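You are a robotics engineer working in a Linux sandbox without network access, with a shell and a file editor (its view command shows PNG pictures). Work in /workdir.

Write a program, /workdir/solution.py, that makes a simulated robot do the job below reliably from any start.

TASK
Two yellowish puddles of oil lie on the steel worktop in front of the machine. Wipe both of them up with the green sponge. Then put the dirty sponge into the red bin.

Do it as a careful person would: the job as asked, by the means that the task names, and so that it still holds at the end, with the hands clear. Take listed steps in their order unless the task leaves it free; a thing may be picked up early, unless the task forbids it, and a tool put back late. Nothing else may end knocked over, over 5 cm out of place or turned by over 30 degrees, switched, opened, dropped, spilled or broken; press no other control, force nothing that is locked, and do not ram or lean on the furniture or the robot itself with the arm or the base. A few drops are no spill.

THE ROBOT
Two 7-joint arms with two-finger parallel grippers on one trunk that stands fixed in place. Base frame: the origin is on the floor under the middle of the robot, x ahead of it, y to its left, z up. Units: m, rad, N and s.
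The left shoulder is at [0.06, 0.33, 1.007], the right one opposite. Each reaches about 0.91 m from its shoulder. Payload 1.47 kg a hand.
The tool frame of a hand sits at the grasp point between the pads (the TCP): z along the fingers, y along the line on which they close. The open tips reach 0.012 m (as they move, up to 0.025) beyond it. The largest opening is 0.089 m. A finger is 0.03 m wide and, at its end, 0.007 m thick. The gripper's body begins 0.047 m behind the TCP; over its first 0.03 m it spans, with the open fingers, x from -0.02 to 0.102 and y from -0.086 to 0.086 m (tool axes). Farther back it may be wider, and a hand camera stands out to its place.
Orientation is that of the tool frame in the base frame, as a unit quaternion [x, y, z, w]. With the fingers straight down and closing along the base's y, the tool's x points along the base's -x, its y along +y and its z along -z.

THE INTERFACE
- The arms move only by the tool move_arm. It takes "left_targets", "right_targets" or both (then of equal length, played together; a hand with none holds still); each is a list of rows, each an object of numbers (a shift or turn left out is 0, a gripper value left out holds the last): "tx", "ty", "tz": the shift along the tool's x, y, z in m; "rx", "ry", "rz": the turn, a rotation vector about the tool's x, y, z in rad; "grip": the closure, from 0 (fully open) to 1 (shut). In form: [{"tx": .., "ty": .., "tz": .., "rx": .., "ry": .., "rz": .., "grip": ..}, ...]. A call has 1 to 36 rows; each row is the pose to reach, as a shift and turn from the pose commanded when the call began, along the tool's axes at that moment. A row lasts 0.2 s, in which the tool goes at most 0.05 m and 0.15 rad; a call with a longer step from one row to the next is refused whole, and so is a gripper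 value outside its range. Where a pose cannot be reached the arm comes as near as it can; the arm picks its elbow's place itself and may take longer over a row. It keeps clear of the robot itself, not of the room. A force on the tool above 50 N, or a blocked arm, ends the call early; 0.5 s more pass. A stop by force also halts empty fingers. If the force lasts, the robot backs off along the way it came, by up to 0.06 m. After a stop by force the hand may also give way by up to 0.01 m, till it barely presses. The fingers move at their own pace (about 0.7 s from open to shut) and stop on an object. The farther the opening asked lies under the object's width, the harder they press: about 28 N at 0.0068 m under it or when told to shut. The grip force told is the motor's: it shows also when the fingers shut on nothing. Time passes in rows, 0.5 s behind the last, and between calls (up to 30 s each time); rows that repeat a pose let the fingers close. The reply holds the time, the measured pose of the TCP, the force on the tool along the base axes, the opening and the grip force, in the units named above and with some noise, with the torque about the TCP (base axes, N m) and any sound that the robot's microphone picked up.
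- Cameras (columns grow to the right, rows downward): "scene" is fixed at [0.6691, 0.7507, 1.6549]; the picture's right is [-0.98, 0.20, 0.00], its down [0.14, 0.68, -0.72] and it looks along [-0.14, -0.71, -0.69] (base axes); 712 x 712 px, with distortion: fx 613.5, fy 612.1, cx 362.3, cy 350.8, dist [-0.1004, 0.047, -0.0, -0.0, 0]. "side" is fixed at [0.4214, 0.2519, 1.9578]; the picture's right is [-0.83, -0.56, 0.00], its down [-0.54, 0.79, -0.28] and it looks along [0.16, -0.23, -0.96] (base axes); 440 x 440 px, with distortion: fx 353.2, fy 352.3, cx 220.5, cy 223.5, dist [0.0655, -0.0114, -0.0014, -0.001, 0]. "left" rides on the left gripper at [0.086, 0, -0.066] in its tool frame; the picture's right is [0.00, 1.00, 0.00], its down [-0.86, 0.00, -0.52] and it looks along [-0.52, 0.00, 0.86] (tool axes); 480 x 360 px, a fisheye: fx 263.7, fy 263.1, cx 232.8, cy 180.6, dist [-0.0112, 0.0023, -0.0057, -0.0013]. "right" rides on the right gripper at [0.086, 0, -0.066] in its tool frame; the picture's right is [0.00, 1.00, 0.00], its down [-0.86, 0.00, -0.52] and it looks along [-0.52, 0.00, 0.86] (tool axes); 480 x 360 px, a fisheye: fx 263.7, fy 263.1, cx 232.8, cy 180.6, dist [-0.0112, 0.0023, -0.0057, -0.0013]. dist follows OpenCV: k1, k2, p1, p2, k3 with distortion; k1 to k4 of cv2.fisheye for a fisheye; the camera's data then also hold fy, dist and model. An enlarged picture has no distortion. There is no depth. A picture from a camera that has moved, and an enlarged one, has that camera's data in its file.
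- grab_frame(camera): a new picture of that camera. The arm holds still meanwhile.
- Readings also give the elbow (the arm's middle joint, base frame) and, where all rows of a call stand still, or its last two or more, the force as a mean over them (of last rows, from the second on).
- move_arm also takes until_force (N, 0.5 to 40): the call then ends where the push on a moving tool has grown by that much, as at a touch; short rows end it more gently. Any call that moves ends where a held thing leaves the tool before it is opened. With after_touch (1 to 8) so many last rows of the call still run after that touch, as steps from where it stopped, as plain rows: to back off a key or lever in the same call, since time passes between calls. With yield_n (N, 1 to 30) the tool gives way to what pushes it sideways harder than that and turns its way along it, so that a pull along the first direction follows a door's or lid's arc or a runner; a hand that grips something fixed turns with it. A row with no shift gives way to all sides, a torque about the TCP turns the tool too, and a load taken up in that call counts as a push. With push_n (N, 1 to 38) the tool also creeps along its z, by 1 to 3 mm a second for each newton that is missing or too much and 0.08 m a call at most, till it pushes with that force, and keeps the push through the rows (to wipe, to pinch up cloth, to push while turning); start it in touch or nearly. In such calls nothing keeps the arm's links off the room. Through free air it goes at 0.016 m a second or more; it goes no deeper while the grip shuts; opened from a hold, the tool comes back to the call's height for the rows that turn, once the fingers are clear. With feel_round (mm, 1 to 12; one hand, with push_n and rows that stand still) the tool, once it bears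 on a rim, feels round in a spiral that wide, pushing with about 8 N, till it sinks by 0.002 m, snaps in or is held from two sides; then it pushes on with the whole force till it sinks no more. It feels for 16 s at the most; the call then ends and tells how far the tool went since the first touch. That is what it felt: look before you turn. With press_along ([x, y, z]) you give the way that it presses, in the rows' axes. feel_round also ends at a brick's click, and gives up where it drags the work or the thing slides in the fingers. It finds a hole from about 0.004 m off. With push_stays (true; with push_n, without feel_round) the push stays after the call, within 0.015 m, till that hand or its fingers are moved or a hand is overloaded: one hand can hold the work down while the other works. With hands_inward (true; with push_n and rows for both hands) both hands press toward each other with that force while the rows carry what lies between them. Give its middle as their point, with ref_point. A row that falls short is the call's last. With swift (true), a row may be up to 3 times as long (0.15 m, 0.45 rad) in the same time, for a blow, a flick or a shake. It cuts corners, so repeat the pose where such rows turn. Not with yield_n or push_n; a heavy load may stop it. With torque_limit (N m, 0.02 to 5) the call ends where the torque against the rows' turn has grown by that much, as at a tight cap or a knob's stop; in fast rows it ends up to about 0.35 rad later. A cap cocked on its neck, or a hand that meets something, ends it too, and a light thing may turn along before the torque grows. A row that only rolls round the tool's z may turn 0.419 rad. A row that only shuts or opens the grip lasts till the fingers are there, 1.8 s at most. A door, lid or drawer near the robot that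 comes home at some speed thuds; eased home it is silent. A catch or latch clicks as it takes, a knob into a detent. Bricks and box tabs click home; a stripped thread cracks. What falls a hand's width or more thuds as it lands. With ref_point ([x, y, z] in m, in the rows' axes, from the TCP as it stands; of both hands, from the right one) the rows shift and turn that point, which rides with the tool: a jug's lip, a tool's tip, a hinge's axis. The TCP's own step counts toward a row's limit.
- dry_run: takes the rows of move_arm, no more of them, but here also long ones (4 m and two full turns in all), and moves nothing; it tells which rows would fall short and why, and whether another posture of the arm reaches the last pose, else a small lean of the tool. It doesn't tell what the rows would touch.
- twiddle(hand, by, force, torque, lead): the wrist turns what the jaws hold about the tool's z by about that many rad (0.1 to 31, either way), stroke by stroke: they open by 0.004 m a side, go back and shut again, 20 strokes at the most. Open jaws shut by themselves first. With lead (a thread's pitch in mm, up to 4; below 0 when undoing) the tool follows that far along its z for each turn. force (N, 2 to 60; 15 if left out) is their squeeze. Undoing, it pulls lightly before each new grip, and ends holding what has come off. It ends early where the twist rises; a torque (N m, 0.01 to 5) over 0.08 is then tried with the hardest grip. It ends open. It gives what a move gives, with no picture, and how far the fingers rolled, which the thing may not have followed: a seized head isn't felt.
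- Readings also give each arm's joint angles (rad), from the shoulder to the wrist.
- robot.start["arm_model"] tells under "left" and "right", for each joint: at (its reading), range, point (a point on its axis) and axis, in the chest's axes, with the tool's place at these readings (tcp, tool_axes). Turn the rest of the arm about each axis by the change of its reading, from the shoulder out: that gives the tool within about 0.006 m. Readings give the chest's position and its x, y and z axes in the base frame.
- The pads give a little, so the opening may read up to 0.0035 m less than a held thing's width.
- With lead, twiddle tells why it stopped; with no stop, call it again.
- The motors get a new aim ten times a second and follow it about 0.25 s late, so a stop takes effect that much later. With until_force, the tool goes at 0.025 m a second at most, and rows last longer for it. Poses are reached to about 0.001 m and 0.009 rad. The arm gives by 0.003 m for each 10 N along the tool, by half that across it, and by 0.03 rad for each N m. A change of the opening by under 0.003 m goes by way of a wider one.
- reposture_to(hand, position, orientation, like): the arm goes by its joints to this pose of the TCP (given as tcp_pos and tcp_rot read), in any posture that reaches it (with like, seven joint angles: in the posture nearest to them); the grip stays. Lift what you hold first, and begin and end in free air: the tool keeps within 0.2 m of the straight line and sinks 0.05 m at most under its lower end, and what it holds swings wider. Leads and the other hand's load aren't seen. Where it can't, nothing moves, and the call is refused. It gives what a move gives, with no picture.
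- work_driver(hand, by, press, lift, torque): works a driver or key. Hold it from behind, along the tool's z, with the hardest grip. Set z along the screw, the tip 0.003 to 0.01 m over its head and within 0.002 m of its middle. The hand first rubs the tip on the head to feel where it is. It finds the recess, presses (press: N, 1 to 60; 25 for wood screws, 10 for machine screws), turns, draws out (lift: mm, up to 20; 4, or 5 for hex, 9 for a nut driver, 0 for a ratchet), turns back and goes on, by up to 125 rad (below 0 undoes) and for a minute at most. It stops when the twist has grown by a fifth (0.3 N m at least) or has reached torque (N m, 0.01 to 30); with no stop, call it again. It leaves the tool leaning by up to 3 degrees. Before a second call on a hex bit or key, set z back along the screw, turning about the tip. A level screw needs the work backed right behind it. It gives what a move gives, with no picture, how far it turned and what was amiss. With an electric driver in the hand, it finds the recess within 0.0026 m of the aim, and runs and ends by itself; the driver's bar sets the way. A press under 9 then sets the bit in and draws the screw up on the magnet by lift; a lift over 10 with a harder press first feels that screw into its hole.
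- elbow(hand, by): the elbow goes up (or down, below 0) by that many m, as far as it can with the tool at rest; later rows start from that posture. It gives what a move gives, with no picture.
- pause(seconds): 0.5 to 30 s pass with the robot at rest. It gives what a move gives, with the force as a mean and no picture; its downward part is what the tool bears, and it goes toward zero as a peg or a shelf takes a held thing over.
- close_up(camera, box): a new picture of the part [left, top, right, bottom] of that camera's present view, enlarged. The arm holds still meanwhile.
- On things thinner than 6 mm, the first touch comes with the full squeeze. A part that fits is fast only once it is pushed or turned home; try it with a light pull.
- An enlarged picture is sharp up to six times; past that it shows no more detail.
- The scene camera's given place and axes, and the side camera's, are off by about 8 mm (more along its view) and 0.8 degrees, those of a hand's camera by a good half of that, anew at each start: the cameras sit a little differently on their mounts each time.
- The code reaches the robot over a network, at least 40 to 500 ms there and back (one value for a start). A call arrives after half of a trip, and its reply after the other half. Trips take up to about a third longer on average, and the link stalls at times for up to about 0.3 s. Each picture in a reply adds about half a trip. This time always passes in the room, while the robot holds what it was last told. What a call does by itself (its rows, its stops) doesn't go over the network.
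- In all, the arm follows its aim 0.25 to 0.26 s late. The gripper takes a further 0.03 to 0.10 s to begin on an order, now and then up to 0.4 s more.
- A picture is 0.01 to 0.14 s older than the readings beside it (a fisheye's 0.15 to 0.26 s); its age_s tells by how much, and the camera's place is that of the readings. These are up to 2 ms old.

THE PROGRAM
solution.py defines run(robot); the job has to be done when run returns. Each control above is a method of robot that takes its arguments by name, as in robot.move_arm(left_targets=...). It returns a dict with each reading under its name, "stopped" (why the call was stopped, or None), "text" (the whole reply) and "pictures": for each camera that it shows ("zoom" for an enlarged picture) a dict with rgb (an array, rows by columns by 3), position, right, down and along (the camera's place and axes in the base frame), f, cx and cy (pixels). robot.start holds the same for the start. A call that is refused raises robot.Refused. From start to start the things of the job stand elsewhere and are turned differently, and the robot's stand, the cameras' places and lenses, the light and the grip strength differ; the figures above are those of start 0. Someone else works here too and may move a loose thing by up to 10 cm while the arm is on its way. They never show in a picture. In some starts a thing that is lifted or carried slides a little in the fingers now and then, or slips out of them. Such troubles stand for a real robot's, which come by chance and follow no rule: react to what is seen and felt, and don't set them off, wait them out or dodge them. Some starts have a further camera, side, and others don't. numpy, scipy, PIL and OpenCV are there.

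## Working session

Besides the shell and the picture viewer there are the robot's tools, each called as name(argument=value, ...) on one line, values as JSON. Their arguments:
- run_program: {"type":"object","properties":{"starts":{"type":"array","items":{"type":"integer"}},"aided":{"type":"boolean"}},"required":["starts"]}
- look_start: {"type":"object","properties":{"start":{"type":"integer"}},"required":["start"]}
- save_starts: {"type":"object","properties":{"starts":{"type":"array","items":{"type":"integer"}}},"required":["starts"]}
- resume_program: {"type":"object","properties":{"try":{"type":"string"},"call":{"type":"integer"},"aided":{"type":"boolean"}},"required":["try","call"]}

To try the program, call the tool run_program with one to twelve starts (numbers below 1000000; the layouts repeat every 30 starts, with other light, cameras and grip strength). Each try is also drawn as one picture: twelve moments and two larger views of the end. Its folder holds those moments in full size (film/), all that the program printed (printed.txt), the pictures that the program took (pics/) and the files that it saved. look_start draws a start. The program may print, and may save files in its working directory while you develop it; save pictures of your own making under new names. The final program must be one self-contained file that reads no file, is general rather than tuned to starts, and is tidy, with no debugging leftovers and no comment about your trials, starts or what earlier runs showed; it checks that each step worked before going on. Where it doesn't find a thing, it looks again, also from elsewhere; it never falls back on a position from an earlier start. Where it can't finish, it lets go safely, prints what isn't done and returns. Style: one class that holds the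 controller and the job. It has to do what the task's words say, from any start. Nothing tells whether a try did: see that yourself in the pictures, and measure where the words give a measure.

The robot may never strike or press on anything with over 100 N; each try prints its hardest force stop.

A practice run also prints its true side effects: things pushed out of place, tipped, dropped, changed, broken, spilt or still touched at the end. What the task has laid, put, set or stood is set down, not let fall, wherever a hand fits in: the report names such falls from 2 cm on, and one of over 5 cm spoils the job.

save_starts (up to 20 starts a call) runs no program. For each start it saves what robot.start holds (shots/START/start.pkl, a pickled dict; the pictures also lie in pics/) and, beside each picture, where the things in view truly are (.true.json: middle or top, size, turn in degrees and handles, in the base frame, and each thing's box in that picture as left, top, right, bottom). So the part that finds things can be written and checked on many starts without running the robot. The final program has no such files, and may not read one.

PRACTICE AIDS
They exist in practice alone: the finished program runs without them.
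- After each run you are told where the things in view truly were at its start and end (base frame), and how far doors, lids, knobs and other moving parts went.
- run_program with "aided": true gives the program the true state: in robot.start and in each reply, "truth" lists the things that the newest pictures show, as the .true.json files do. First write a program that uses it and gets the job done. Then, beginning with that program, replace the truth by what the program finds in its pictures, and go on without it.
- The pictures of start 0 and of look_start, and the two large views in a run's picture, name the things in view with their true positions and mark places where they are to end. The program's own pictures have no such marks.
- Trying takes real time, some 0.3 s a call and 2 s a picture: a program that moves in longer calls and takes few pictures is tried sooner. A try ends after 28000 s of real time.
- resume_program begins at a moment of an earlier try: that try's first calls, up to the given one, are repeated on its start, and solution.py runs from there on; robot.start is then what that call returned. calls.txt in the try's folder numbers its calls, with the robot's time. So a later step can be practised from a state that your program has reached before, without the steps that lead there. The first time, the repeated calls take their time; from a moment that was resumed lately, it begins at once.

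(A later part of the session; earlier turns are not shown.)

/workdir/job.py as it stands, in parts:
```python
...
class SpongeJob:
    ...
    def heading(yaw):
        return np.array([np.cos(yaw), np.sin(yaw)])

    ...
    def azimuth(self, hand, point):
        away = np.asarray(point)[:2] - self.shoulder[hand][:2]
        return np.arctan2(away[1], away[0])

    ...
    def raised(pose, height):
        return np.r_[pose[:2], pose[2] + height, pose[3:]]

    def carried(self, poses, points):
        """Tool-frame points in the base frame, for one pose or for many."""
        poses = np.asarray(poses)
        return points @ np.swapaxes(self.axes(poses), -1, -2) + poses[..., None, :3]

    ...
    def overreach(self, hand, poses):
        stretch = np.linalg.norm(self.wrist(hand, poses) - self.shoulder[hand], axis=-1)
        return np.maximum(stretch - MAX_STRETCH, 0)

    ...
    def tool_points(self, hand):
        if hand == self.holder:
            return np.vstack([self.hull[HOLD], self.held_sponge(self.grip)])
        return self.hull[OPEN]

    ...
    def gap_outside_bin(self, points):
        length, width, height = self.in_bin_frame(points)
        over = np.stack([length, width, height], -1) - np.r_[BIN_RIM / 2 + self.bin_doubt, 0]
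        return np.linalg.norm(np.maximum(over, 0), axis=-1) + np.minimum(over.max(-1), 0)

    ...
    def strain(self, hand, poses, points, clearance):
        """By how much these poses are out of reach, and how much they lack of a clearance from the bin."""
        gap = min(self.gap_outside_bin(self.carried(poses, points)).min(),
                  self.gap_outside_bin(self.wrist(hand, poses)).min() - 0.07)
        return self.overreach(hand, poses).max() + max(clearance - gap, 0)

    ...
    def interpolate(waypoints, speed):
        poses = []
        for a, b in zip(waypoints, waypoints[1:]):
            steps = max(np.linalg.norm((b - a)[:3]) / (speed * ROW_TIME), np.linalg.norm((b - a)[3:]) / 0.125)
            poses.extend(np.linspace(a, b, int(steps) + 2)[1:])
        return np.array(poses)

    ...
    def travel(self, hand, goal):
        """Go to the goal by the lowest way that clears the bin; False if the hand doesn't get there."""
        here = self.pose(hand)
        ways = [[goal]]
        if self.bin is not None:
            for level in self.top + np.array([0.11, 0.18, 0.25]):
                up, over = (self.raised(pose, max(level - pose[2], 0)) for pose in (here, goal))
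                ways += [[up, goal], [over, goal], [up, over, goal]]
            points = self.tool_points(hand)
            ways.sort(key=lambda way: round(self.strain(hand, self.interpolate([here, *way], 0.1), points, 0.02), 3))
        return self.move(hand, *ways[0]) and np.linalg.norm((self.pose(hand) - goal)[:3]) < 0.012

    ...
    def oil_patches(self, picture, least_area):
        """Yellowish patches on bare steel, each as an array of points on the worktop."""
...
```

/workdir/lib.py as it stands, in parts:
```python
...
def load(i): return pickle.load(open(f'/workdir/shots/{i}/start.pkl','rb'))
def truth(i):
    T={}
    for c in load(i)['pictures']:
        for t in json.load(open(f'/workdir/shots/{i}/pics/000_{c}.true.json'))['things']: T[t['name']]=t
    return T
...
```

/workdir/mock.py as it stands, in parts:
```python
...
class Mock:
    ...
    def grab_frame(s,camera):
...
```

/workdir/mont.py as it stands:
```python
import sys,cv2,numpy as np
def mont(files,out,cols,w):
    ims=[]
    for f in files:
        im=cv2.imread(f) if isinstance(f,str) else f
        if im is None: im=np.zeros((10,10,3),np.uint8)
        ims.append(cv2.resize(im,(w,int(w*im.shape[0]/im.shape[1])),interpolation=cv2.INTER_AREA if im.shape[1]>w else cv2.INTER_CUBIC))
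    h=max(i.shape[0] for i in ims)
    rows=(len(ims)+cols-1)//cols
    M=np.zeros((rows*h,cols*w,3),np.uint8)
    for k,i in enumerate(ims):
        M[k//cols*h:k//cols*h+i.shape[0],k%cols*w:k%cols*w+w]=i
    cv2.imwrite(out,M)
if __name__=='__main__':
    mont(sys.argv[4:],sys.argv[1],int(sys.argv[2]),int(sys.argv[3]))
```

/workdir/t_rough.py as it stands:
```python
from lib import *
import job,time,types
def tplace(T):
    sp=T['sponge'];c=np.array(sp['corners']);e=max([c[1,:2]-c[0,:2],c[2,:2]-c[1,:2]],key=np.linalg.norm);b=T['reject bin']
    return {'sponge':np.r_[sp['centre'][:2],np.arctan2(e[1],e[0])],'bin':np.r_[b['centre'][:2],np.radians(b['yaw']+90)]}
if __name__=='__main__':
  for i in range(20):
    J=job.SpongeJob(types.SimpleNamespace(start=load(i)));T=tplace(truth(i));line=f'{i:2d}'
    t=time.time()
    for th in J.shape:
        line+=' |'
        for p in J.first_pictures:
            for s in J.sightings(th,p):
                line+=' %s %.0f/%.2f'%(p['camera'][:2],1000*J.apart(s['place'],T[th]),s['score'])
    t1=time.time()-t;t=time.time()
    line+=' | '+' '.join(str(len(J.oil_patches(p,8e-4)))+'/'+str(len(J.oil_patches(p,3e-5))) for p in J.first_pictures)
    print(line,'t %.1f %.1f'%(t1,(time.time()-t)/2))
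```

```bash
cd /workdir && sed -n '/INJECT/,$p' runs/020_start29/log.txt | cut -c1-200 | head -70
```

```text
  87.3 INJECT DROP at gap 0.015
  88.5  fingers right 0.089 0.0887 0.1 [-0.5, -0.7, 0.1] 
  89.8  fingers right 0.045 0.0444 0.1 [0.4, 0.2, 0.1] 
  91.8  move r [0.643, -0.238, 0.992, 1.071, 0.16, 0.284] off [0.0, 1.0, -2.0] 0.0 F [1.1, -0.1, -0.6] w 0.0444 0.1  
  91.8 ABOVE 0.057 ratio 0.00 pic 21
  93.2  fingers right 0.089 0.0887 0.0 [0.4, 0.4, -0.6] 
  95.7  move r [0.551, -0.255, 1.134, 0.154, 0.468, 0.073] off [-3.0, -1.0, 1.0] 0.0 F [0.9, -0.2, -0.8] w 0.0887 0.0  
  95.7 IN BIN False
  95.7 PLAN [ 0.329 -0.014  0.   ] [ 0.654 -0.22   0.858  1.067  0.159  0.288] drop 0.000
  95.7 bin moved True ERR 21.0 52.9 mm 0.1 deg
 101.2  move r [0.372, -0.396, 1.152, 0.002, -0.002, 0.002] off [2.0, 1.0, 1.0] 0.0 F [0.3, 0.6, 0.0] w 0.0887 0.0  
 103.6  move r [0.552, -0.255, 1.132, 0.148, 0.464, 0.069] off [-2.0, -1.0, -0.0] 0.01 F [-0.5, 0.5, 0.8] w 0.0887 0.1  
 103.6 spot bin 27 ([0.616, -0.292, -0.502], np.float64(0.95), 'ERR 1.9 1.9 mm 0.2 deg')
 107.0  move r [0.568, -0.244, 1.136, -1.167, 0.239, -0.351] off [2.0, -1.0, 0.0] 0.0 F [0.1, -0.1, 0.7] w 0.0887 0.1  
 107.0 spot bin 28 ([0.616, -0.292, 2.637], np.float64(0.94), 'ERR 1.7 1.5 mm 0.1 deg')
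 112.3  move r [0.573, -0.346, 1.134, 1.307, 0.189, 0.383] off [0.0, 1.0, -1.0] 0.01 F [-0.5, -0.3, -0.1] w 0.0887 0.1  
 112.3 spot bin 29 ([0.615, -0.292, 2.638], np.float64(0.94), 'ERR 0.9 1.6 mm 0.2 deg')
 112.3 SURVEY bin [ 0.616 -0.293 -0.508] ERR 1.9 1.0 mm -0.1 deg mount [ 2.8 -1.2 -2.7 -0.7 -3.1  4.5]
 112.3 bin moved False ERR 1.9 1.0 mm -0.1 deg
 115.9  move r [0.534, -0.298, 1.132, 0.064, 0.472, 0.029] off [0.0, 0.0, -0.0] 0.0 F [1.6, -0.5, 0.3] w 0.0887 0.1  
 115.9 IN BIN False
 115.9 PLAN [ 0.33  -0.014  0.   ] [ 0.634 -0.271  0.858  1.062  0.161  0.288] drop 0.000
 115.9 bin moved False ERR 1.9 1.0 mm -0.1 deg
 120.9  move r [0.555, -0.262, 1.133, 0.134, 0.465, 0.062] off [1.0, 0.0, 1.0] 0.0 F [0.3, 0.1, 0.0] w 0.0887 0.0  
 120.9 spot sponge 35 None
 120.9 spot sponge 36 ([0.695, -0.03, 0.773], np.float64(0.89), 'ERR 1.5 10.4 mm 1.5 deg')
 123.9  move r [0.619, -0.064, 1.131, 0.448, 0.424, 0.202] off [-2.0, 1.0, -1.0] 0.01 F [-0.4, -0.6, 0.0] w 0.0887 0.0  
 123.9 spot sponge 38 ([0.694, -0.039, 0.743], np.float64(0.88), 'ERR 0.1 0.8 mm -0.1 deg')
 123.9 NUDGE [ 0.694 -0.039  0.743] true [ 0.694 -0.04  -2.396  0.836]
 125.8  fingers right 0.008 0.0079 0.1 [-0.2, 0.2, -0.5] 
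 127.6  move r [0.696, -0.047, 0.958, 0.428, -0.001, 0.201] off [2.0, -3.0, 1.0] 0.0 F [-0.4, -1.4, 0.4] w 0.0079 0.2  
 132.2  move r [0.695, -0.042, 0.875, 0.428, 0.004, 0.2] off [1.0, 2.0, 13.0] 0.0 F [0.1, 0.4, 3.1] w 0.0079 0.1 ['until_force'] stopped in row 20 (right hand): the force on the tool changed by as muc
 134.6  move r [0.676, 0.035, 0.874, 0.428, 0.002, 0.199] off [-1.0, -1.0, -1.0] 0.0 F [-0.3, -1.1, 3.5] w 0.0079 0.4  
 136.1  fingers right 0.089 0.0887 0.2 [-0.3, 0.1, 0.7] 
 137.3  move r [0.676, 0.035, 0.901, 0.427, 0.005, 0.196] off [1.0, 0.0, 2.0] 0.0 F [0.5, 0.3, 0.9] w 0.0887 0.1  
 137.3 ABOVE 0.015 ratio 0.83 pic 39
 138.9  move r [0.676, 0.036, 0.934, 0.425, 0.005, 0.196] off [-0.0, 1.0, -1.0] 0.0 F [0.5, 0.6, 0.1] w 0.0887 0.1  
 138.9 ABOVE 0.036 ratio 0.73 pic 40
 138.9 NUDGED False [0.658 0.029 0.428] true [ 6.910e-01 -1.000e-03 -2.364e+00  8.360e-01]
 142.3  move r [0.537, -0.301, 1.132, 0.07, 0.469, 0.039] off [3.0, -3.0, -0.0] 0.01 F [-0.4, 0.1, -0.5] w 0.0887 0.0  
 142.3 IN BIN False
 142.3 PLAN [ 0.33  -0.014  0.   ] [ 0.634 -0.271  0.858  1.062  0.161  0.288] drop 0.000
 142.3 bin moved False ERR 1.9 1.0 mm -0.1 deg
 148.0  move r [0.587, -0.012, 1.133, 0.539, 0.4, 0.24] off [-0.0, 1.0, 1.0] 0.0 F [0.3, 0.7, 0.1] w 0.0887 0.1  
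 148.0 spot sponge 45 ([0.691, 0.001, 0.777], np.float64(0.88), 'ERR 0.2 2.3 mm -0.0 deg')
 150.3  move r [0.68, -0.009, 0.934, 0.776, 0.232, 0.234] off [-1.0, 0.0, -2.0] 0.0 F [0.2, 0.7, -0.5] w 0.0887 0.1  
 150.3 spot sponge 46 ([0.692, 0.0, 0.777], np.float64(0.84), 'ERR 1.2 1.3 mm -0.0 deg')
 151.8  move r [0.703, 0.009, 0.886, 0.785, 0.242, 0.231] off [1.0, -1.0, 0.0] 0.01 F [0.2, -0.6, 0.1] w 0.0887 0.1  
 154.8  move r [0.702, 0.012, 0.836, 0.779, 0.231, 0.23] off [-1.0, 1.0, 13.0] 0.0 F [-0.5, 0.0, 1.0] w 0.0887 0.1 ['until_force'] stopped in row 12 (right hand): the force on the tool changed by as m
 156.0  move r [0.703, 0.011, 0.852, 0.778, 0.234, 0.228] off [1.0, 1.0, 1.0] 0.0 F [0.7, -1.2, 0.3] w 0.0887 0.0  
 157.2  fingers right 0.045 0.0475 6.9 [0.0, -0.4, 3.0] 
 158.7  move r [0.701, 0.01, 0.883, 0.776, 0.231, 0.236] off [-1.0, -1.0, -3.0] 0.0 F [0.1, -0.3, -1.0] w 0.0471 5.2  
 158.7 overlap 0.73 pic 47 [-3.  1.  3.]
 158.7 PICK right True top 0.8202
 162.1  move r [0.628, -0.284, 0.994, 1.068, 0.159, 0.288] off [1.0, -1.0, 1.0] 0.01 F [-0.1, 0.3, 0.3] w 0.0471 5.7  
 162.1 overlap 0.73 pic 48 [-3.  1.  3.]
 162.1 bin moved False ERR 1.9 1.0 mm -0.1 deg
 169.1  move r [0.635, -0.272, 0.859, 1.06, 0.159, 0.284] off [1.0, -1.0, 4.0] 0.0 F [-0.2, -0.8, 1.2] w 0.0476 6.3 ['until_force'] stopped in row 29 (right hand): the force on the tool changed by as 
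 170.4  fingers right 0.089 0.0887 0.0 [-0.2, 0.3, 0.1] 
 171.6  move r [0.633, -0.274, 0.885, 1.062, 0.158, 0.286] off [-0.0, -1.0, 0.0] 0.0 F [-0.2, 0.4, 0.1] w 0.0887 0.0  
 171.6 ABOVE 0.015 ratio 0.40 pic 51
 174.2  move r [0.627, -0.282, 0.994, 1.061, 0.161, 0.285] off [-0.0, 1.0, 0.0] 0.0 F [-0.3, 0.2, 0.3] w 0.0887 0.1  
 174.2 ABOVE 0.080 ratio 0.43 pic 52
 177.0  move r [0.534, -0.298, 1.133, 0.062, 0.476, 0.033] off [1.0, 0.0, 1.0] 0.01 F [-0.8, 0.0, -0.4] w 0.0887 0.0  
 177.0 IN BIN True
 179.1  move r [0.37, -0.396, 1.151, 0.004, -0.002, -0.0] off [0.0, -0.0, 1.0] 0.0 F [-0.2, -0.2, -0.5] w 0.0887 0.1  
```

```bash
cd /workdir && ls runs/020_start29 runs/020_start29/film; cat runs/020_start29/calls.txt | cut -c1-140 | sed -n 50,72p; echo; cat runs/020_start20/calls.txt | cut -c1-140 | sed -n 72,100p; cat res_head.py
```

```text
runs/020_start29:
calls.txt
film
film.png
log.txt
pics
printed.txt
solution.py

runs/020_start29/film:
00_0s.png
01_15s.png
02_26s.png
03_38s.png
04_60s.png
05_76s.png
06_87s.png
07_101s.png
08_119s.png
09_142s.png
10_155s.png
11_179s.png
50 84.5 s move_arm
51 84.6 s grab_frame
52 87.3 s move_arm
53 88.5 s move_arm
54 89.8 s move_arm
55 91.8 s move_arm
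56 91.9 s grab_frame
57 93.2 s move_arm
58 95.7 s move_arm
59 95.9 s grab_frame
60 99.0 s grab_frame
61 99.2 s grab_frame
62 101.2 s move_arm
63 101.3 s grab_frame
64 101.5 s grab_frame
65 103.6 s move_arm
66 103.7 s grab_frame
67 107.0 s move_arm
68 107.2 s grab_frame
69 112.3 s move_arm
70 112.4 s grab_frame
71 112.6 s grab_frame
72 112.8 s grab_frame

72 114.4 s move_arm
73 115.6 s move_arm
74 115.7 s grab_frame
75 117.2 s move_arm
76 117.3 s grab_frame
77 117.4 s grab_frame
78 120.3 s move_arm
79 120.4 s grab_frame
80 123.7 s grab_frame
81 123.8 s grab_frame
82 126.3 s move_arm
83 126.4 s grab_frame
84 129.1 s move_arm
85 129.2 s grab_frame
86 130.5 s move_arm
87 133.5 s move_arm
88 134.7 s move_arm
89 135.9 s move_arm
90 137.3 s move_arm
91 137.4 s grab_frame
92 140.5 s move_arm
93 140.6 s grab_frame
94 140.8 s grab_frame
95 141.0 s grab_frame
96 147.4 s move_arm
97 149.7 s move_arm
98 150.8 s move_arm
99 152.1 s move_arm
100 152.2 s grab_frame


def resumed(robot):
    class R:
        start = dict(robot.start)
        def __getattr__(s, k): return getattr(robot, k)
    r = R()
    r.start['pictures'] = {c: robot.grab_frame(camera=c)['pictures'][c] for c in ('scene', 'right', 'left')}
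    J = Dev(r)
    def peek(cam='right'):
        t = robot.grab_frame(camera=cam)['truth']; t = [x for x in t if x['name'] == 'sponge'][0]; J.say('   sponge', t['centre'], t['top_z'])
    return J, peek
```

View /workdir/runs/020_start29/film.png

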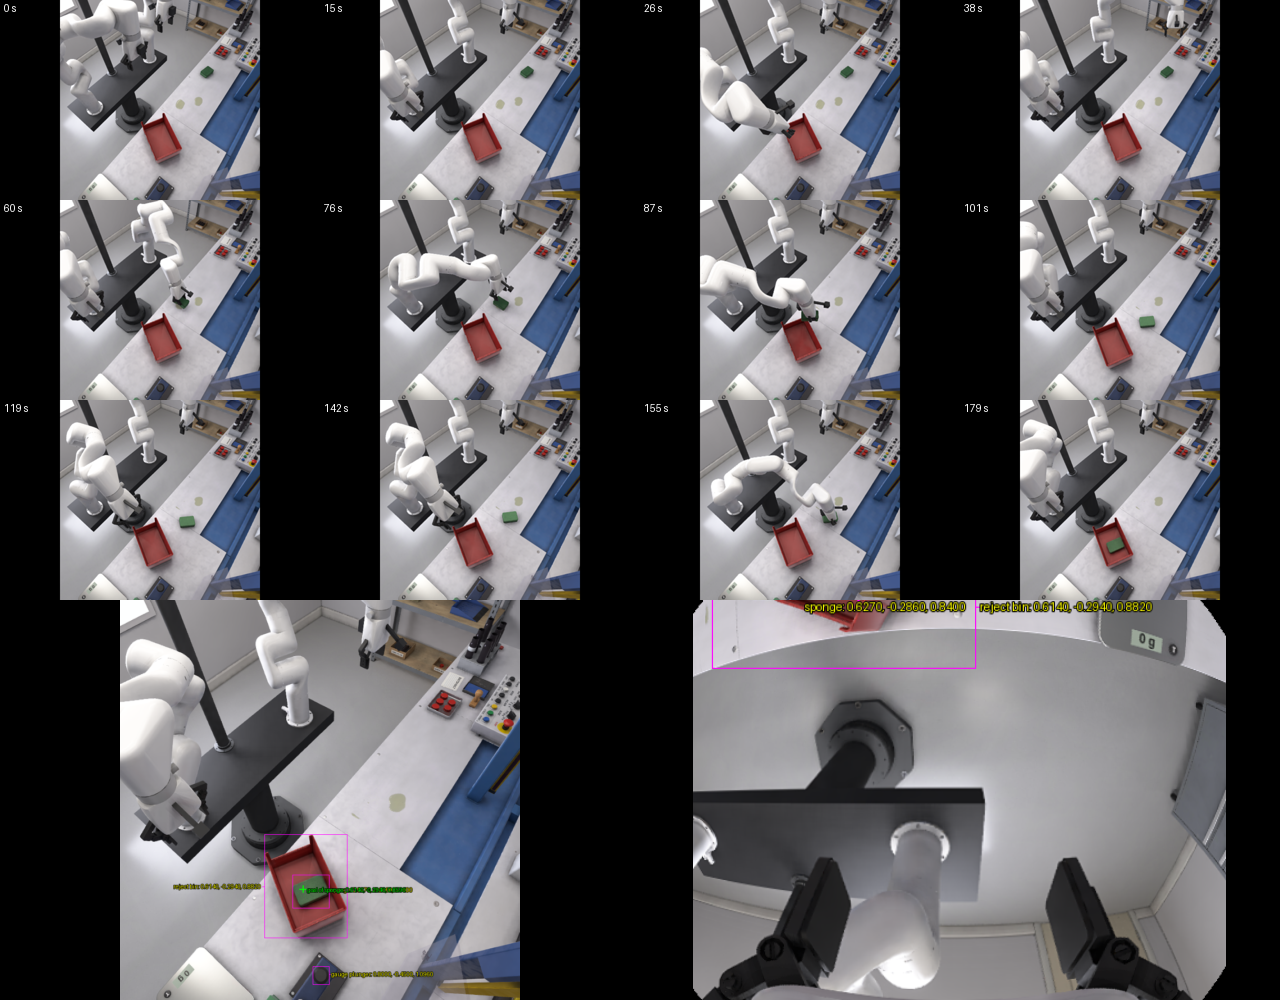

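```bash
cd /workdir && cat > probe.py <<'E'
def run(robot):
    s = robot.start
    print('time', s.get('time'), s.get('right_tcp_pos'), s.get('right_elbow'), s.get('right_ft_force'), s.get('stopped'))
    for cam in ('scene', 'side'):
        try:
            r = robot.grab_frame(camera=cam)
        except Exception as e:
            continue
        for t in r.get('truth') or []:
            if t['name'] in ('sponge', 'reject bin'):
                print(cam, t['name'], t['centre'], t.get('yaw'))
E
cp probe.py solution.py
```

```text
(no output)
```

resume_program(try="020_start29", call=52, aided=true)

```text
start 29: the program ran to its end; ended at 86 s after 2 calls; force stops 0; side effects: sponge is still touched; picture: runs/021_start29/film.png
truly, at the start (base frame, m): sponge middle [0.59, 0.419, 0.836]; reject bin middle [0.634, -0.242, 0.882], turned -119.0 degrees
truly, at the end (base frame, m): sponge middle [0.611, -0.13, 0.976]; reject bin middle [0.634, -0.242, 0.882], turned -119.0 degrees; gauge plunger middle [0.8, -0.45, 1.096], slid to -0.0 (shut 0.0, open 0.045)
truly, parts that move: gauge plunger slides from 0 (shut) to 45 (open) mm: -0 at the start, -0 to -0 on the way, -0 at the end; outfeed guard slides from 0 (shut) to 380 (open) mm: 0 at the start, 0 to 0 on the way, 0 at the end; reset button slides from 0 (shut) to 4 (open) mm: -0 at the start, -0 to -0 on the way, -0 at the end; cycle button slides from 0 (shut) to 4 (open) mm: -0 at the start, -0 to -0 on the way, -0 at the end; emergency stop button slides from 0 (shut) to 8 (open) mm: 0 at the start, 0 to 0 on the way, 0 at the end; fill button slides from 0 (shut) to 4 (open) mm: -0 at the start, -0 to -0 on the way, -0 at the end; dose dial turns from 0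 (shut) to 90 (open) degrees: 0 at the start, 0 to 0 on the way, 0 at the end; head up button slides from 0 (shut) to 4 (open) mm: -0 at the start, -0 to -0 on the way, -0 at the end
time 85.4 [0.627, -0.1199, 0.9952] [0.1965, -0.3492, 1.2699] [0.2, -0.1, 0.2] None
scene sponge [0.611, -0.13, 0.976] None
scene reject bin [0.634, -0.242, 0.882] -119.0
side sponge [0.611, -0.13, 0.976] None
side reject bin [0.634, -0.242, 0.882] -119.0
```

resume_program(try="020_start29", call=54, aided=true)

```text
start 29: the program ran to its end; ended at 88 s after 2 calls; force stops 0; side effects: sponge was dropped, not set down; sponge was let fall 14 cm into its place; picture: runs/022_start29/film.png
truly, at the start (base frame, m): sponge middle [0.59, 0.419, 0.836]; reject bin middle [0.634, -0.242, 0.882], turned -119.0 degrees
truly, at the end (base frame, m): sponge middle [0.658, -0.038, 0.836]; reject bin middle [0.634, -0.242, 0.882], turned -119.0 degrees; gauge plunger middle [0.8, -0.45, 1.096], slid to -0.0 (shut 0.0, open 0.045)
truly, parts that move: gauge plunger slides from 0 (shut) to 45 (open) mm: -0 at the start, -0 to -0 on the way, -0 at the end
time 87.8 [0.6269, -0.1195, 0.9952] [0.1957, -0.3483, 1.2705] [-0.1, 0.1, -0.2] None
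scene sponge [0.658, -0.038, 0.836] None
scene reject bin [0.634, -0.242, 0.882] -119.0
side sponge [0.658, -0.038, 0.836] None
side reject bin [0.634, -0.242, 0.882] -119.0
```

resume_program(try="020_start20", call=90, aided=true)

```text
start 20: the program ran to its end; ended at 142 s after 2 calls; force stops 0; side effects: sponge was laid on the spill, not wiped over it; picture: runs/023_start20/film.png
truly, at the start (base frame, m): sponge middle [0.642, 0.202, 0.836]; reject bin middle [0.709, -0.302, 0.882], turned -105.0 degrees
truly, at the end (base frame, m): sponge middle [0.758, -0.062, 0.852]; reject bin middle [0.709, -0.302, 0.882], turned -105.0 degrees
truly, parts that move: gauge plunger slides from 0 (shut) to 45 (open) mm: -0 at the start, -0 to -0 on the way, -0 at the end; reset button slides from 0 (shut) to 4 (open) mm: -0 at the start, -0 to -0 on the way, -0 at the end
time 141.2 [0.7422, -0.0232, 0.8846] [0.334, -0.2717, 1.1073] [0.9, 0.9, 0.6] None
scene sponge [0.758, -0.062, 0.852] None
scene reject bin [0.709, -0.302, 0.882] -105.0
side sponge [0.758, -0.062, 0.852] None
side reject bin [0.709, -0.302, 0.882] -105.0
```

resume_program(try="020_start20", call=92, aided=true)

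```text
start 20: the program ran to its end; ended at 145 s after 2 calls; force stops 0; side effects: sponge was laid on the spill, not wiped over it; picture: runs/024_start20/film.png
truly, at the start (base frame, m): sponge middle [0.642, 0.202, 0.836]; reject bin middle [0.709, -0.302, 0.882], turned -105.0 degrees
truly, at the end (base frame, m): sponge middle [0.754, -0.109, 0.836]; reject bin middle [0.709, -0.302, 0.882], turned -105.0 degrees; gauge plunger middle [0.9, -0.55, 1.096], slid to -0.0 (shut 0.0, open 0.045); red cap middle [0.911, -0.692, 0.987], turned -90.0 degrees
truly, parts that move: gauge plunger slides from 0 (shut) to 45 (open) mm: -0 at the start, -0 to -0 on the way, -0 at the end
time 144.3 [0.7073, -0.2957, 0.9888] [0.261, -0.3937, 1.2173] [0.9, 1.0, 0.3] None
scene sponge [0.754, -0.109, 0.836] None
scene reject bin [0.709, -0.302, 0.882] -105.0
side sponge [0.754, -0.109, 0.836] None
side reject bin [0.709, -0.302, 0.882] -105.0
```

resume_program(try="020_start29", call=55, aided=true)

```text
start 29: the program ran to its end; ended at 90 s after 2 calls; force stops 0; side effects: none; picture: runs/025_start29/film.png
truly, at the start (base frame, m): sponge middle [0.59, 0.419, 0.836]; reject bin middle [0.634, -0.242, 0.882], turned -119.0 degrees
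truly, at the end (base frame, m): sponge middle [0.658, -0.038, 0.836]; reject bin middle [0.614, -0.294, 0.882], turned -119.0 degrees; gauge plunger middle [0.8, -0.45, 1.096], slid to -0.0 (shut 0.0, open 0.045); red cap middle [0.811, -0.592, 0.987], turned -90.0 degrees; capped black tube middle [0.811, -0.592, 0.908], turned -90.0 degrees; outfeed guard middle [0.951, -0.503, 1.151], slid to 0.0 (shut 0.0, open 0.38); red cap middle [0.811, -0.654, 0.987], turned -20.0 degrees
truly, parts that move: gauge plunger slides from 0 (shut) to 45 (open) mm: -0 at the start, -0 to -0 on the way, -0 at the end; outfeed guard slides from 0 (shut) to 380 (open) mm: 0 at the start, 0 to 0 on the way, 0 at the end
time 89.8 [0.644, -0.2408, 0.9936] [0.1955, -0.4032, 1.2619] [0.2, 0.0, 0.4] None
scene sponge [0.658, -0.038, 0.836] None
scene reject bin [0.614, -0.294, 0.882] -119.0
side sponge [0.658, -0.038, 0.836] None
side reject bin [0.614, -0.294, 0.882] -119.0
```

```bash
cd /workdir && for d in runs/01[1-9]_start* runs/020_start*; do if [ -f $d/log.txt ]; then grep -H "bin moved True" $d/log.txt | head -1 | cut -c1-120; fi; done; python3 - <<'E'
from mont import mont
import cv2,glob
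f=sorted(glob.glob('/workdir/runs/020_start29/pics/*'))
print([x.split('/')[-1] for x in f if x.endswith('png')][18:36])
E
```

```text
runs/017_start20/log.txt:  96.4 bin moved True ERR -21.1 78.1 mm 1.0 deg
runs/018_start20/log.txt:  96.5 bin moved True ERR -1.2 59.4 mm 0.0 deg
runs/018_start6/log.txt: 102.3 bin moved True ERR -73.3 51.7 mm 1.0 deg
runs/020_start20/log.txt: 140.5 bin moved True ERR 4.0 11.1 mm -1.9 deg
runs/020_start29/log.txt:  95.7 bin moved True ERR 21.0 52.9 mm 0.1 deg
['048_left.png', '050_scene.png', '051_side.png', '053_right.png', '056_right.png', '063_right.png', '069_right.png', '073_right.png', '074_scene.png', '075_side.png', '077_scene.png', '078_side.png', '080_right.png', '083_right.png', '085_right.png', '086_scene.png', '087_side.png', '089_right.png']
```

```bash
cd /workdir && cat > t_way.py <<'E'
import types
from lib import *
import job
from t_rough import tplace
J=job.SpongeJob(types.SimpleNamespace(start=load(20)));J.bin=tplace(truth(20))['bin']
J.holder='right';J.grip=(0.329,-0.015,0)
for here in (np.array([0.743,-0.026,0.884,1.503,0.075,0.317]),np.array([0.698,0.039,0.884,-0.026,0.323,-0.014])):
  goal=np.array([0.707,-0.296,0.993,1.311,0.088,0.318])
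  ways=[[goal]]
  for level in J.top+np.array([0.11,0.18,0.25]):
    up,over=(J.raised(p,max(level-p[2],0)) for p in (here,goal));ways+=[[up,goal],[over,goal],[up,over,goal]]
  pts=J.tool_points('right')
  for w in ways:
    P=J.interpolate([here,*w],0.1);g=J.gap_outside_bin(J.carried(P,pts)).min(1)
    print([p[:3].round(2).tolist() for p in w[:-1]],round(J.strain('right',P,pts,.02),3),(1000*g).round().astype(int).tolist())
  print()
E
python3 t_way.py; grep -A12 "PICK right True" runs/019_start20/log.txt | tail -14 | cut -c1-200
```

```text
[] 0.047 [94, 79, 64, 52, 44, 26, 8, -9, -27, -21, -14, -6, 1, 8, 16]
[[0.74, -0.03, 0.93]] 0.038 [113, 118, 123, 108, 94, 75, 56, 38, 19, 0, -12, -7, -3, 2, 7, 11, 16]
[[0.71, -0.3, 0.99]] 0.047 [94, 79, 64, 52, 44, 26, 8, -9, -27, -21, -14, -6, 1, 8, 16, 16]
[[0.74, -0.03, 0.93], [0.71, -0.3, 0.99]] 0.038 [113, 118, 123, 108, 94, 75, 56, 38, 19, 0, -12, -7, -3, 2, 7, 11, 16, 16]
[[0.74, -0.03, 1.0]] 0.029 [115, 121, 129, 133, 133, 134, 116, 97, 78, 60, 42, 27, 19, 18, 18, 17, 17, 17, 16, 16]
[[0.71, -0.3, 1.0]] 0.044 [94, 79, 65, 53, 44, 26, 8, -9, -24, -16, -8, -1, 7, 15, 23, 16]
[[0.74, -0.03, 1.0], [0.71, -0.3, 1.0]] 0.029 [115, 121, 129, 133, 133, 134, 116, 97, 79, 61, 44, 29, 22, 22, 22, 22, 23, 23, 23, 23, 16]
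[[0.74, -0.03, 1.07]] 0.055 [114, 120, 128, 133, 133, 134, 137, 143, 151, 161, 144, 127, 110, 94, 80, 67, 57, 51, 46, 41, 36, 31, 26, 21, 16]
[[0.71, -0.3, 1.07]] 0.015 [97, 85, 75, 68, 54, 39, 23, 7, 5, 16, 27, 38, 49, 60, 71, 82, 93, 74, 54, 35, 16]
[[0.74, -0.03, 1.07], [0.71, -0.3, 1.07]] 0.055 [114, 120, 128, 133, 133, 134, 137, 143, 151, 161, 146, 132, 119, 108, 99, 94, 92, 92, 92, 92, 93, 93, 93, 93, 74, 54, 35, 16]

[] 0.038 [155, 138, 121, 105, 91, 78, 58, 38, 19, 1, -18, -17, -11, -8, -2, 3, 9, 16]
[[0.7, 0.04, 0.93]] 0.024 [173, 174, 176, 160, 144, 130, 116, 98, 78, 58, 38, 19, 1, -4, -1, -1, 2, 6, 8, 12, 16]
[[0.71, -0.3, 0.99]] 0.038 [155, 138, 121, 105, 91, 78, 58, 38, 19, 1, -18, -17, -11, -8, -2, 3, 9, 16, 16]
[[0.7, 0.04, 0.93], [0.71, -0.3, 0.99]] 0.024 [173, 174, 176, 160, 144, 130, 116, 98, 78, 58, 38, 19, 1, -4, -1, -1, 2, 6, 8, 12, 16, 16]
[[0.7, 0.04, 1.0]] 0.004 [173, 175, 179, 185, 193, 202, 185, 161, 138, 117, 95, 75, 56, 38, 26, 23, 22, 19, 18, 18, 16, 16, 16]
[[0.71, -0.3, 1.0]] 0.038 [155, 138, 121, 106, 91, 78, 58, 38, 19, 1, -18, -12, -8, -2, 4, 9, 16, 23, 16]
[[0.7, 0.04, 1.0], [0.71, -0.3, 1.0]] 0.004 [173, 175, 179, 185, 193, 202, 185, 161, 139, 117, 96, 76, 57, 40, 29, 27, 27, 24, 23, 23, 22, 22, 23, 16]
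[[0.7, 0.04, 1.07]] 0.026 [173, 175, 178, 184, 191, 200, 210, 215, 221, 228, 205, 184, 163, 143, 124, 106, 89, 74, 62, 55, 50, 43, 38, 34, 28, 24, 20, 16]
[[0.71, -0.3, 1.07]] 0.006 [157, 141, 127, 114, 103, 90, 72, 54, 36, 20, 14, 23, 31, 38, 47, 56, 64, 73, 83, 93, 74, 54, 35, 16]
[[0.7, 0.04, 1.07], [0.71, -0.3, 1.07]] 0.026 [173, 175, 178, 184, 191, 200, 210, 215, 221, 228, 206, 186, 167, 150, 134, 121, 110, 102, 98, 97, 95, 94, 93, 92, 92, 92, 93, 74, 54, 35, 16]

--
 135.6 PICK right True top 0.8201
 138.8  move r [0.716, -0.303, 0.994, 1.302, 0.086, 0.318] off [-1.0, -0.0, 0.0] 0.01 F [0.4, 0.1, -0.5] w 0.047 5.1  
 138.8 overlap 0.68 pic 38 [0. 1. 5.]
 138.8 bin moved False ERR 1.8 4.0 mm -0.0 deg
 146.0  move r [0.725, -0.278, 0.861, 1.309, 0.091, 0.313] off [1.0, -1.0, 5.0] 0.01 F [-1.0, -0.6, 1.2] w 0.0471 6.8 ['until_force'] stopped in row 30 (right hand): the force on the tool changed by a
 147.2  fingers right 0.089 0.0886 0.0 [-0.5, 0.2, 0.4] 
 148.4  move r [0.723, -0.283, 0.887, 1.309, 0.088, 0.313] off [-0.0, 0.0, 1.0] 0.0 F [-0.7, -0.3, 1.6] w 0.0886 0.0  
 148.4 ABOVE 0.015 ratio 0.38 pic 41
 151.0  move r [0.717, -0.303, 0.992, 1.308, 0.088, 0.321] off [1.0, -1.0, -1.0] 0.0 F [-0.3, -0.7, 0.2] w 0.0886 0.1  
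 151.0 ABOVE 0.080 ratio 0.43 pic 42
 154.2  move r [0.628, -0.306, 1.132, 0.041, 0.47, 0.022] off [0.0, 0.0, -0.0] 0.0 F [0.7, -0.2, 0.0] w 0.0886 0.0  
 154.2 IN BIN True
 156.6  move r [0.369, -0.397, 1.15, 0.002, -0.002, -0.004] off [-1.0, -1.0, 0.0] 0.0 F [0.4, 0.4, 0.1] w 0.0886 0.0  
```

```bash
cd /workdir && cp job.py job_v6.py && python3 - <<'E'
s=open('job.py').read()
old='''            for level in self.top + np.array([0.11, 0.18, 0.25]):
                up, over = (self.raised(pose, max(level - pose[2], 0)) for pose in (here, goal))
                ways += [[up, goal], [over, goal], [up, over, goal]]
'''
new='''            for inward in (0.0, 0.05, 0.1):
                for level in self.top + np.array([0.11, 0.18, 0.25]):
                    up, over = (self.drawn_in(hand, self.raised(pose, max(level - pose[2], 0)), inward)
                                for pose in (here, goal))
                    ways += [[up, goal], [over, goal], [up, over, goal]]
'''
assert old in s
s=s.replace(old,new)
old='''    def carried(self, poses, points):'''
new='''    def drawn_in(self, hand, pose, distance):
        """The pose shifted level toward the shoulder."""
        return np.r_[pose[:2] - distance * self.heading(self.azimuth(hand, pose)), pose[2:]]

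    def carried(self, poses, points):'''
s=s.replace(old,new)
open('job.py','w').write(s)
E
cat > t_ways.py <<'E'
import sys,importlib,types
import mock,numpy as np
M=importlib.import_module(sys.argv[1])
class T(M.SpongeJob):
    rec=[]
    def travel(s,hand,goal):
        s.intravel=True;r=super().travel(hand,goal);s.intravel=False;return r
    def move(s,hand,*w,**k):
        if getattr(s,'intravel',0) and s.bin is not None:
            P=s.interpolate([s.pose(hand),*w],.05);g=s.gap_outside_bin(s.carried(P,s.tool_points(hand))).min(1);o=s.overreach(hand,P)
            if g.min()<min(g[0],g[-1],.02)-.001 or o.max()>max(o[0],o[-1])+.001: s.rec.append((hand[0],bool(s.holder==hand),round(1000*g.min()),round(1000*o.max())))
        return super().move(hand,*w,**k)
from multiprocessing import Pool
def one(i):
    import io,contextlib,time
    T.rec=[];m=mock.Mock(i);t=time.time()
    with contextlib.redirect_stdout(io.StringIO()) as f: T(m).run()
    return i,f.getvalue()[:5],T.rec,[l for l in m.log if not l.startswith('grip')],round(time.time()-t)
if __name__=='__main__':
    with Pool(4) as p:
        for r in p.imap(one,range(30)): print(*r,flush=True)
E
nproc; export OMP_NUM_THREADS=1 OPENBLAS_NUM_THREADS=1; python3 t_ways.py job_v6; echo; python3 t_ways.py job
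```

```text
2
0 Done: [] [] 17
1 Done: [] [] 13
2 Done: [] ['release drop 0.019 in bin'] 16
3 Done: [] [] 19
4 Done: [] [] 9
5 Done: [] [] 16
6 Not d [] [] 14
7 Done: [] [] 14
8 Done: [] [] 14
9 Done: [] [] 14
10 Done: [] [] 15
11 Done: [] [] 14
12 Done: [] [] 15
13 Done: [] [] 15
14 Done: [] [] 13
15 Done: [] [] 14
16 Done: [] [] 13
17 Done: [] [] 14
18 Done: [] [] 14
19 Done: [] [] 14
20 Done: [] [] 14
21 Done: [] [] 16
22 Done: [] [] 16
23 Done: [('r', True, 16, 4)] [] 16
24 Done: [] [] 14
25 Done: [] [] 15
26 Done: [] ['release drop 0.034 in bin'] 13
27 Not d [] [] 14
28 Done: [] [] 13
29 Done: [] [] 7

0 Done: [] [] 13
1 Done: [] [] 17
2 Done: [] ['release drop 0.019 in bin'] 18
3 Done: [] [] 19
4 Done: [] [] 19
5 Done: [] [] 18
6 Not d [] [] 19
7 Done: [] [] 15
8 Done: [] [] 19
9 Done: [] [] 15
10 Done: [] [] 14
11 Done: [] [] 18
12 Done: [] [] 16
13 Done: [] [] 17
14 Done: [] [] 16
15 Done: [] [] 15
16 Done: [] [] 16
17 Done: [] [] 18
18 Done: [] [] 20
19 Done: [] [] 20
20 Done: [] [] 16
21 Done: [] [] 18
22 Done: [] [] 16
23 Done: [] [] 17
24 Done: [] [] 16
25 Done: [] [] 16
26 Done: [] ['release drop 0.034 in bin'] 19
27 Not d [] [] 16
28 Done: [] [] 13
29 Done: [] [] 10
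```

```bash
cd /workdir && export OMP_NUM_THREADS=1 OPENBLAS_NUM_THREADS=1; python3 mock.py "[6,27]"; python3 - <<'E'
import types
from lib import *
import job
for i in (6,27,0):
    J=job.SpongeJob(types.SimpleNamespace(start=load(i)))
    for P in J.first_pictures:
        print(i,P['camera'],[(p.mean(0).round(3).tolist(),len(p)) for p in J.oil_patches(P,8e-4)])
E
grep -h "^ *[0-9.]* oil" runs/020_start14/log.txt runs/019_start6/log.txt | cut -c1-160; grep -c "" job.py; grep -n "drawn_in" job.py
```

```text
Not done: find the second puddle
6 OK  t 147 calls 50 pics 32 cpu 6 gap 0.006 binerr 0.1 ['grip left y -0.2 mm, 0 deg', 'grip right y 0.0 mm, 0 deg'] 
Not done: find the second puddle
27 OK  t 147 calls 50 pics 32 cpu 6 gap 0.006 binerr 0.1 ['grip left y -1.9 mm, 0 deg', 'grip right y 0.6 mm, 0 deg'] 
6 scene [([0.626, -0.043], 980), ([0.717, 0.058], 902)]
6 right [([0.625, -0.057], 928)]
6 left [([0.634, -0.05], 961), ([0.726, 0.051], 906)]
6 side [([0.636, -0.043], 945), ([0.726, 0.058], 879)]
27 scene [([0.654, -0.054], 914), ([0.74, 0.046], 863)]
27 right [([0.632, -0.051], 965)]
27 left [([0.629, -0.048], 949), ([0.718, 0.052], 893)]
27 side [([0.623, -0.052], 949), ([0.714, 0.049], 875)]
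0 scene [([0.597, 0.018], 933), ([0.687, 0.116], 867)]
0 right [([0.585, -0.004], 976), ([0.676, 0.097], 882)]
0 left [([0.576, -0.002], 947), ([0.666, 0.098], 873)]
0 side [([0.591, -0.006], 959), ([0.682, 0.094], 903)]
  29.7 oil scene None [([0.594, 0.004], 926), ([0.683, 0.102], 858)]
  29.7 oil right None [([0.578, -0.001], 957), ([0.669, 0.099], 887)]
  29.7 oil left None [([0.584, -0.002], 924), ([0.674, 0.098], 859)]
  29.7 oil side None [([0.571, 0.006], 950), ([0.662, 0.107], 883)]
  35.8 oil right 8 [([0.581, 0.001], 942), ([0.671, 0.102], 874)]
  26.5 oil scene None [([0.626, -0.043], 980), ([0.717, 0.058], 902)]
  26.5 oil right None [([0.63, -0.051], 966)]
  26.5 oil left None [([0.634, -0.05], 961), ([0.726, 0.051], 906)]
  26.5 oil side None [([0.636, -0.043], 945), ([0.726, 0.058], 879)]
  31.1 oil right 8 [([0.63, -0.05], 942), ([0.72, 0.05], 868)]
892
123:    def drawn_in(self, hand, pose, distance):
251:                    up, over = (self.drawn_in(hand, self.raised(pose, max(level - pose[2], 0)), inward)
```

```bash
cd /workdir && cat job.py dev.py stress3.py > solution.py && python3 -c "import ast;ast.parse(open('solution.py').read())" && awk 'length>120{print FILENAME": "FNR}' job.py; python3 -m pyflakes job.py 2>&1 | head
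```

```text
python3.13: No module named pyflakes
```

run_program(starts=[20,50,26,2,5,23,25,9], aided=true)

```text
start 20: the program ran to its end; ended at 156 s after 102 calls; force stops 0; side effects: sponge was laid on the spill, not wiped over it; picture: runs/026_start20/film.png
truly, at the start (base frame, m): sponge middle [0.642, 0.202, 0.836]; reject bin middle [0.709, -0.302, 0.882], turned -105.0 degrees
truly, at the end (base frame, m): sponge middle [0.712, -0.29, 0.84]; reject bin middle [0.709, -0.302, 0.882], turned -105.0 degrees
truly, parts that move: gauge plunger slides from 0 (shut) to 45 (open) mm: -0 at the start, -0 to -0 on the way, -0 at the end; reset button slides from 0 (shut) to 4 (open) mm: -0 at the start, -0 to -0 on the way, -0 at the end
Done: the oil is wiped up and the sponge is in the bin.

start 50: the program ran to its end; ended at 186 s after 120 calls; force stops 0; side effects: none; picture: runs/026_start50/film.png
truly, at the start (base frame, m): sponge middle [0.642, 0.202, 0.836]; reject bin middle [0.709, -0.302, 0.882], turned -105.0 degrees
truly, at the end (base frame, m): sponge middle [0.711, -0.288, 0.84]; reject bin middle [0.709, -0.302, 0.882], turned -105.0 degrees
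truly, parts that move: gauge plunger slides from 0 (shut) to 45 (open) mm: -0 at the start, -0 to -0 on the way, -0 at the end; outfeed guard slides from 0 (shut) to 380 (open) mm: 0 at the start, 0 to 0 on the way, 0 at the end; reset button slides from 0 (shut) to 4 (open) mm: -0 at the start, -0 to -0 on the way, -0 at the end
Done: the oil is wiped up and the sponge is in the bin.

start 26: the program ran to its end; ended at 287 s after 209 calls; force stops 0; side effects: sponge was dropped, not set down; sponge was laid on the spill, not wiped over it; sponge was let fall 13 cm into its place; picture: runs/026_start26/film.png
truly, at the start (base frame, m): sponge middle [0.837, 0.444, 0.836]; reject bin middle [0.909, -0.272, 0.882], turned -22.0 degrees
truly, at the end (base frame, m): sponge middle [0.764, -0.185, 0.867]; reject bin middle [0.909, -0.272, 0.882], turned -22.0 degrees
truly, parts that move: gauge plunger slides from 0 (shut) to 45 (open) mm: -0 at the start, -0 to -0 on the way, -0 at the end; outfeed guard slides from 0 (shut) to 380 (open) mm: 0 at the start, 0 to 0 on the way, 0 at the end; reset button slides from 0 (shut) to 4 (open) mm: -0 at the start, -0 to -0 on the way, -0 at the end; cycle button slides from 0 (shut) to 4 (open) mm: -0 at the start, -0 to -0 on the way, -0 at the end; emergency stop button slides from 0 (shut) to 8 (open) mm: 0 at the start, 0 to 0 on the way, 0 at the end; fill button slides from 0 (shut) to 4 (open) mm: -0 at the start, -0 to -0 on the way, -0 at the end; dose dial turns from 0 (shut) to 90 (open) degrees: 0 at the start, 0 to 0 on the way, 0 at the end; head up button slides from 0 (shut) to 4 (open) mm: -0 at the start, -0 to -0 on the way, -0 at the end
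Not done: put the sponge into the bin

start 2: the program ran to its end; ended at 192 s after 102 calls; force stops 0; side effects: sponge was laid on the spill, not wiped over it; picture: runs/026_start2/film.png
truly, at the start (base frame, m): sponge middle [0.661, 0.331, 0.836]; reject bin middle [0.857, -0.267, 0.882], turned -24.0 degrees
truly, at the end (base frame, m): sponge middle [0.848, -0.279, 0.84]; reject bin middle [0.857, -0.267, 0.882], turned -24.0 degrees
truly, parts that move: gauge plunger slides from 0 (shut) to 45 (open) mm: -0 at the start, -0 to -0 on the way, -0 at the end; outfeed guard slides from 0 (shut) to 380 (open) mm: 0 at the start, 0 to 0 on the way, 0 at the end; reset button slides from 0 (shut) to 4 (open) mm: -0 at the start, -0 to -0 on the way, -0 at the end; cycle button slides from 0 (shut) to 4 (open) mm: -0 at the start, -0 to -0 on the way, -0 at the end; emergency stop button slides from 0 (shut) to 8 (open) mm: 0 at the start, 0 to 0 on the way, 0 at the end; fill button slides from 0 (shut) to 4 (open) mm: -0 at the start, -0 to -0 on the way, -0 at the end
Done: the oil is wiped up and the sponge is in the bin.

start 5: the program ran to its end; ended at 176 s after 104 calls; force stops 0; side effects: sponge was laid on the spill, not wiped over it; picture: runs/026_start5/film.png
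truly, at the start (base frame, m): sponge middle [0.781, 0.266, 0.836]; reject bin middle [0.855, -0.314, 0.882], turned 71.0 degrees; red cap middle [0.611, 0.579, 0.83], turned -90.0 degrees; red cap middle [0.611, 0.625, 0.83], turned -90.0 degrees; red cap middle [0.611, 0.671, 0.83], turned -90.0 degrees; cap tray middle [0.635, 0.625, 0.829], turned -90.0 degrees
truly, at the end (base frame, m): sponge middle [0.854, -0.31, 0.84]; reject bin middle [0.855, -0.314, 0.882], turned 71.0 degrees; red cap middle [0.611, 0.579, 0.83], turned -90.0 degrees
truly, parts that move: gauge plunger slides from 0 (shut) to 45 (open) mm: -0 at the start, -0 to -0 on the way, -0 at the end; outfeed guard slides from 0 (shut) to 380 (open) mm: 0 at the start, 0 to 0 on the way, 0 at the end; reset button slides from 0 (shut) to 4 (open) mm: -0 at the start, -0 to -0 on the way, -0 at the end; emergency stop button slides from 0 (shut) to 8 (open) mm: 0 at the start, 0 to 0 on the way, 0 at the end; cycle button slides from 0 (shut) to 4 (open) mm: -0 at the start, -0 to -0 on the way, -0 at the end; fill button slides from 0 (shut) to 4 (open) mm: -0 at the start, -0 to -0 on the way, -0 at the end; dose dial turns from 0 (shut) to 90 (open) degrees: 0 at the start, 0 to 0 on the way, 0 at the end
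Done: the oil is wiped up and the sponge is in the bin.

start 23: the program ran to its end; ended at 169 s after 102 calls; force stops 0; side effects: sponge was laid on the spill, not wiped over it; picture: runs/026_start23/film.png
truly, at the start (base frame, m): sponge middle [0.823, 0.417, 0.836]; reject bin middle [0.819, -0.245, 0.882], turned -39.0 degrees
truly, at the end (base frame, m): sponge middle [0.811, -0.26, 0.84]; reject bin middle [0.819, -0.245, 0.882], turned -39.0 degrees
truly, parts that move: gauge plunger slides from 0 (shut) to 45 (open) mm: -0 at the start, -0 to -0 on the way, -0 at the end; outfeed guard slides from 0 (shut) to 380 (open) mm: 0 at the start, 0 to 0 on the way, 0 at the end; reset button slides from 0 (shut) to 4 (open) mm: -0 at the start, -0 to -0 on the way, -0 at the end; emergency stop button slides from 0 (shut) to 8 (open) mm: 0 at the start, 0 to 0 on the way, 0 at the end; cycle button slides from 0 (shut) to 4 (open) mm: -0 at the start, -0 to -0 on the way, -0 at the end; fill button slides from 0 (shut) to 4 (open) mm: -0 at the start, -0 to -0 on the way, -0 at the end; dose dial turns from 0 (shut) to 90 (open) degrees: 0 at the start, 0 to 0 on the way, 0 at the end; head up button slides from 0 (shut) to 4 (open) mm: -0 at the start, -0 to -0 on the way, -0 at the end
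Done: the oil is wiped up and the sponge is in the bin.

start 25: the program ran to its end; ended at 179 s after 104 calls; force stops 0; side effects: none; picture: runs/026_start25/film.png
truly, at the start (base frame, m): sponge middle [0.721, 0.41, 0.836]; reject bin middle [0.853, -0.332, 0.882], turned -66.0 degrees; red cap middle [0.611, 0.629, 0.83], turned -90.0 degrees; red cap middle [0.611, 0.675, 0.83], turned -90.0 degrees
truly, at the end (base frame, m): sponge middle [0.852, -0.338, 0.84]; reject bin middle [0.853, -0.332, 0.882], turned -66.0 degrees
truly, parts that move: gauge plunger slides from 0 (shut) to 45 (open) mm: -0 at the start, -0 to -0 on the way, -0 at the end; outfeed guard slides from 0 (shut) to 380 (open) mm: 0 at the start, 0 to 0 on the way, 0 at the end; reset button slides from 0 (shut) to 4 (open) mm: -0 at the start, -0 to -0 on the way, -0 at the end; cycle button slides from 0 (shut) to 4 (open) mm: -0 at the start, -0 to -0 on the way, -0 at the end; emergency stop button slides from 0 (shut) to 8 (open) mm: 0 at the start, 0 to 0 on the way, 0 at the end; fill button slides from 0 (shut) to 4 (open) mm: -0 at the start, -0 to -0 on the way, -0 at the end; dose dial turns from 0 (shut) to 90 (open) degrees: 0 at the start, 0 to 0 on the way, 0 at the end; head up button slides from 0 (shut) to 4 (open) mm: -0 at the start, -0 to -0 on the way, -0 at the end
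Done: the oil is wiped up and the sponge is in the bin.

start 9: the program ran to its end; ended at 187 s after 104 calls; force stops 0; side effects: none; picture: runs/026_start9/film.png
truly, at the start (base frame, m): sponge middle [0.598, 0.291, 0.836]; reject bin middle [0.838, -0.269, 0.882], turned 77.0 degrees
truly, at the end (base frame, m): sponge middle [0.83, -0.26, 0.84]; reject bin middle [0.838, -0.269, 0.882], turned 77.0 degrees
truly, parts that move: gauge plunger slides from 0 (shut) to 45 (open) mm: -0 at the start, -0 to -0 on the way, -0 at the end; outfeed guard slides from 0 (shut) to 380 (open) mm: 0 at the start, 0 to 0 on the way, 0 at the end; reset button slides from 0 (shut) to 4 (open) mm: -0 at the start, -0 to -0 on the way, -0 at the end; cycle button slides from 0 (shut) to 4 (open) mm: -0 at the start, -0 to -0 on the way, -0 at the end
Done: the oil is wiped up and the sponge is in the bin.
```

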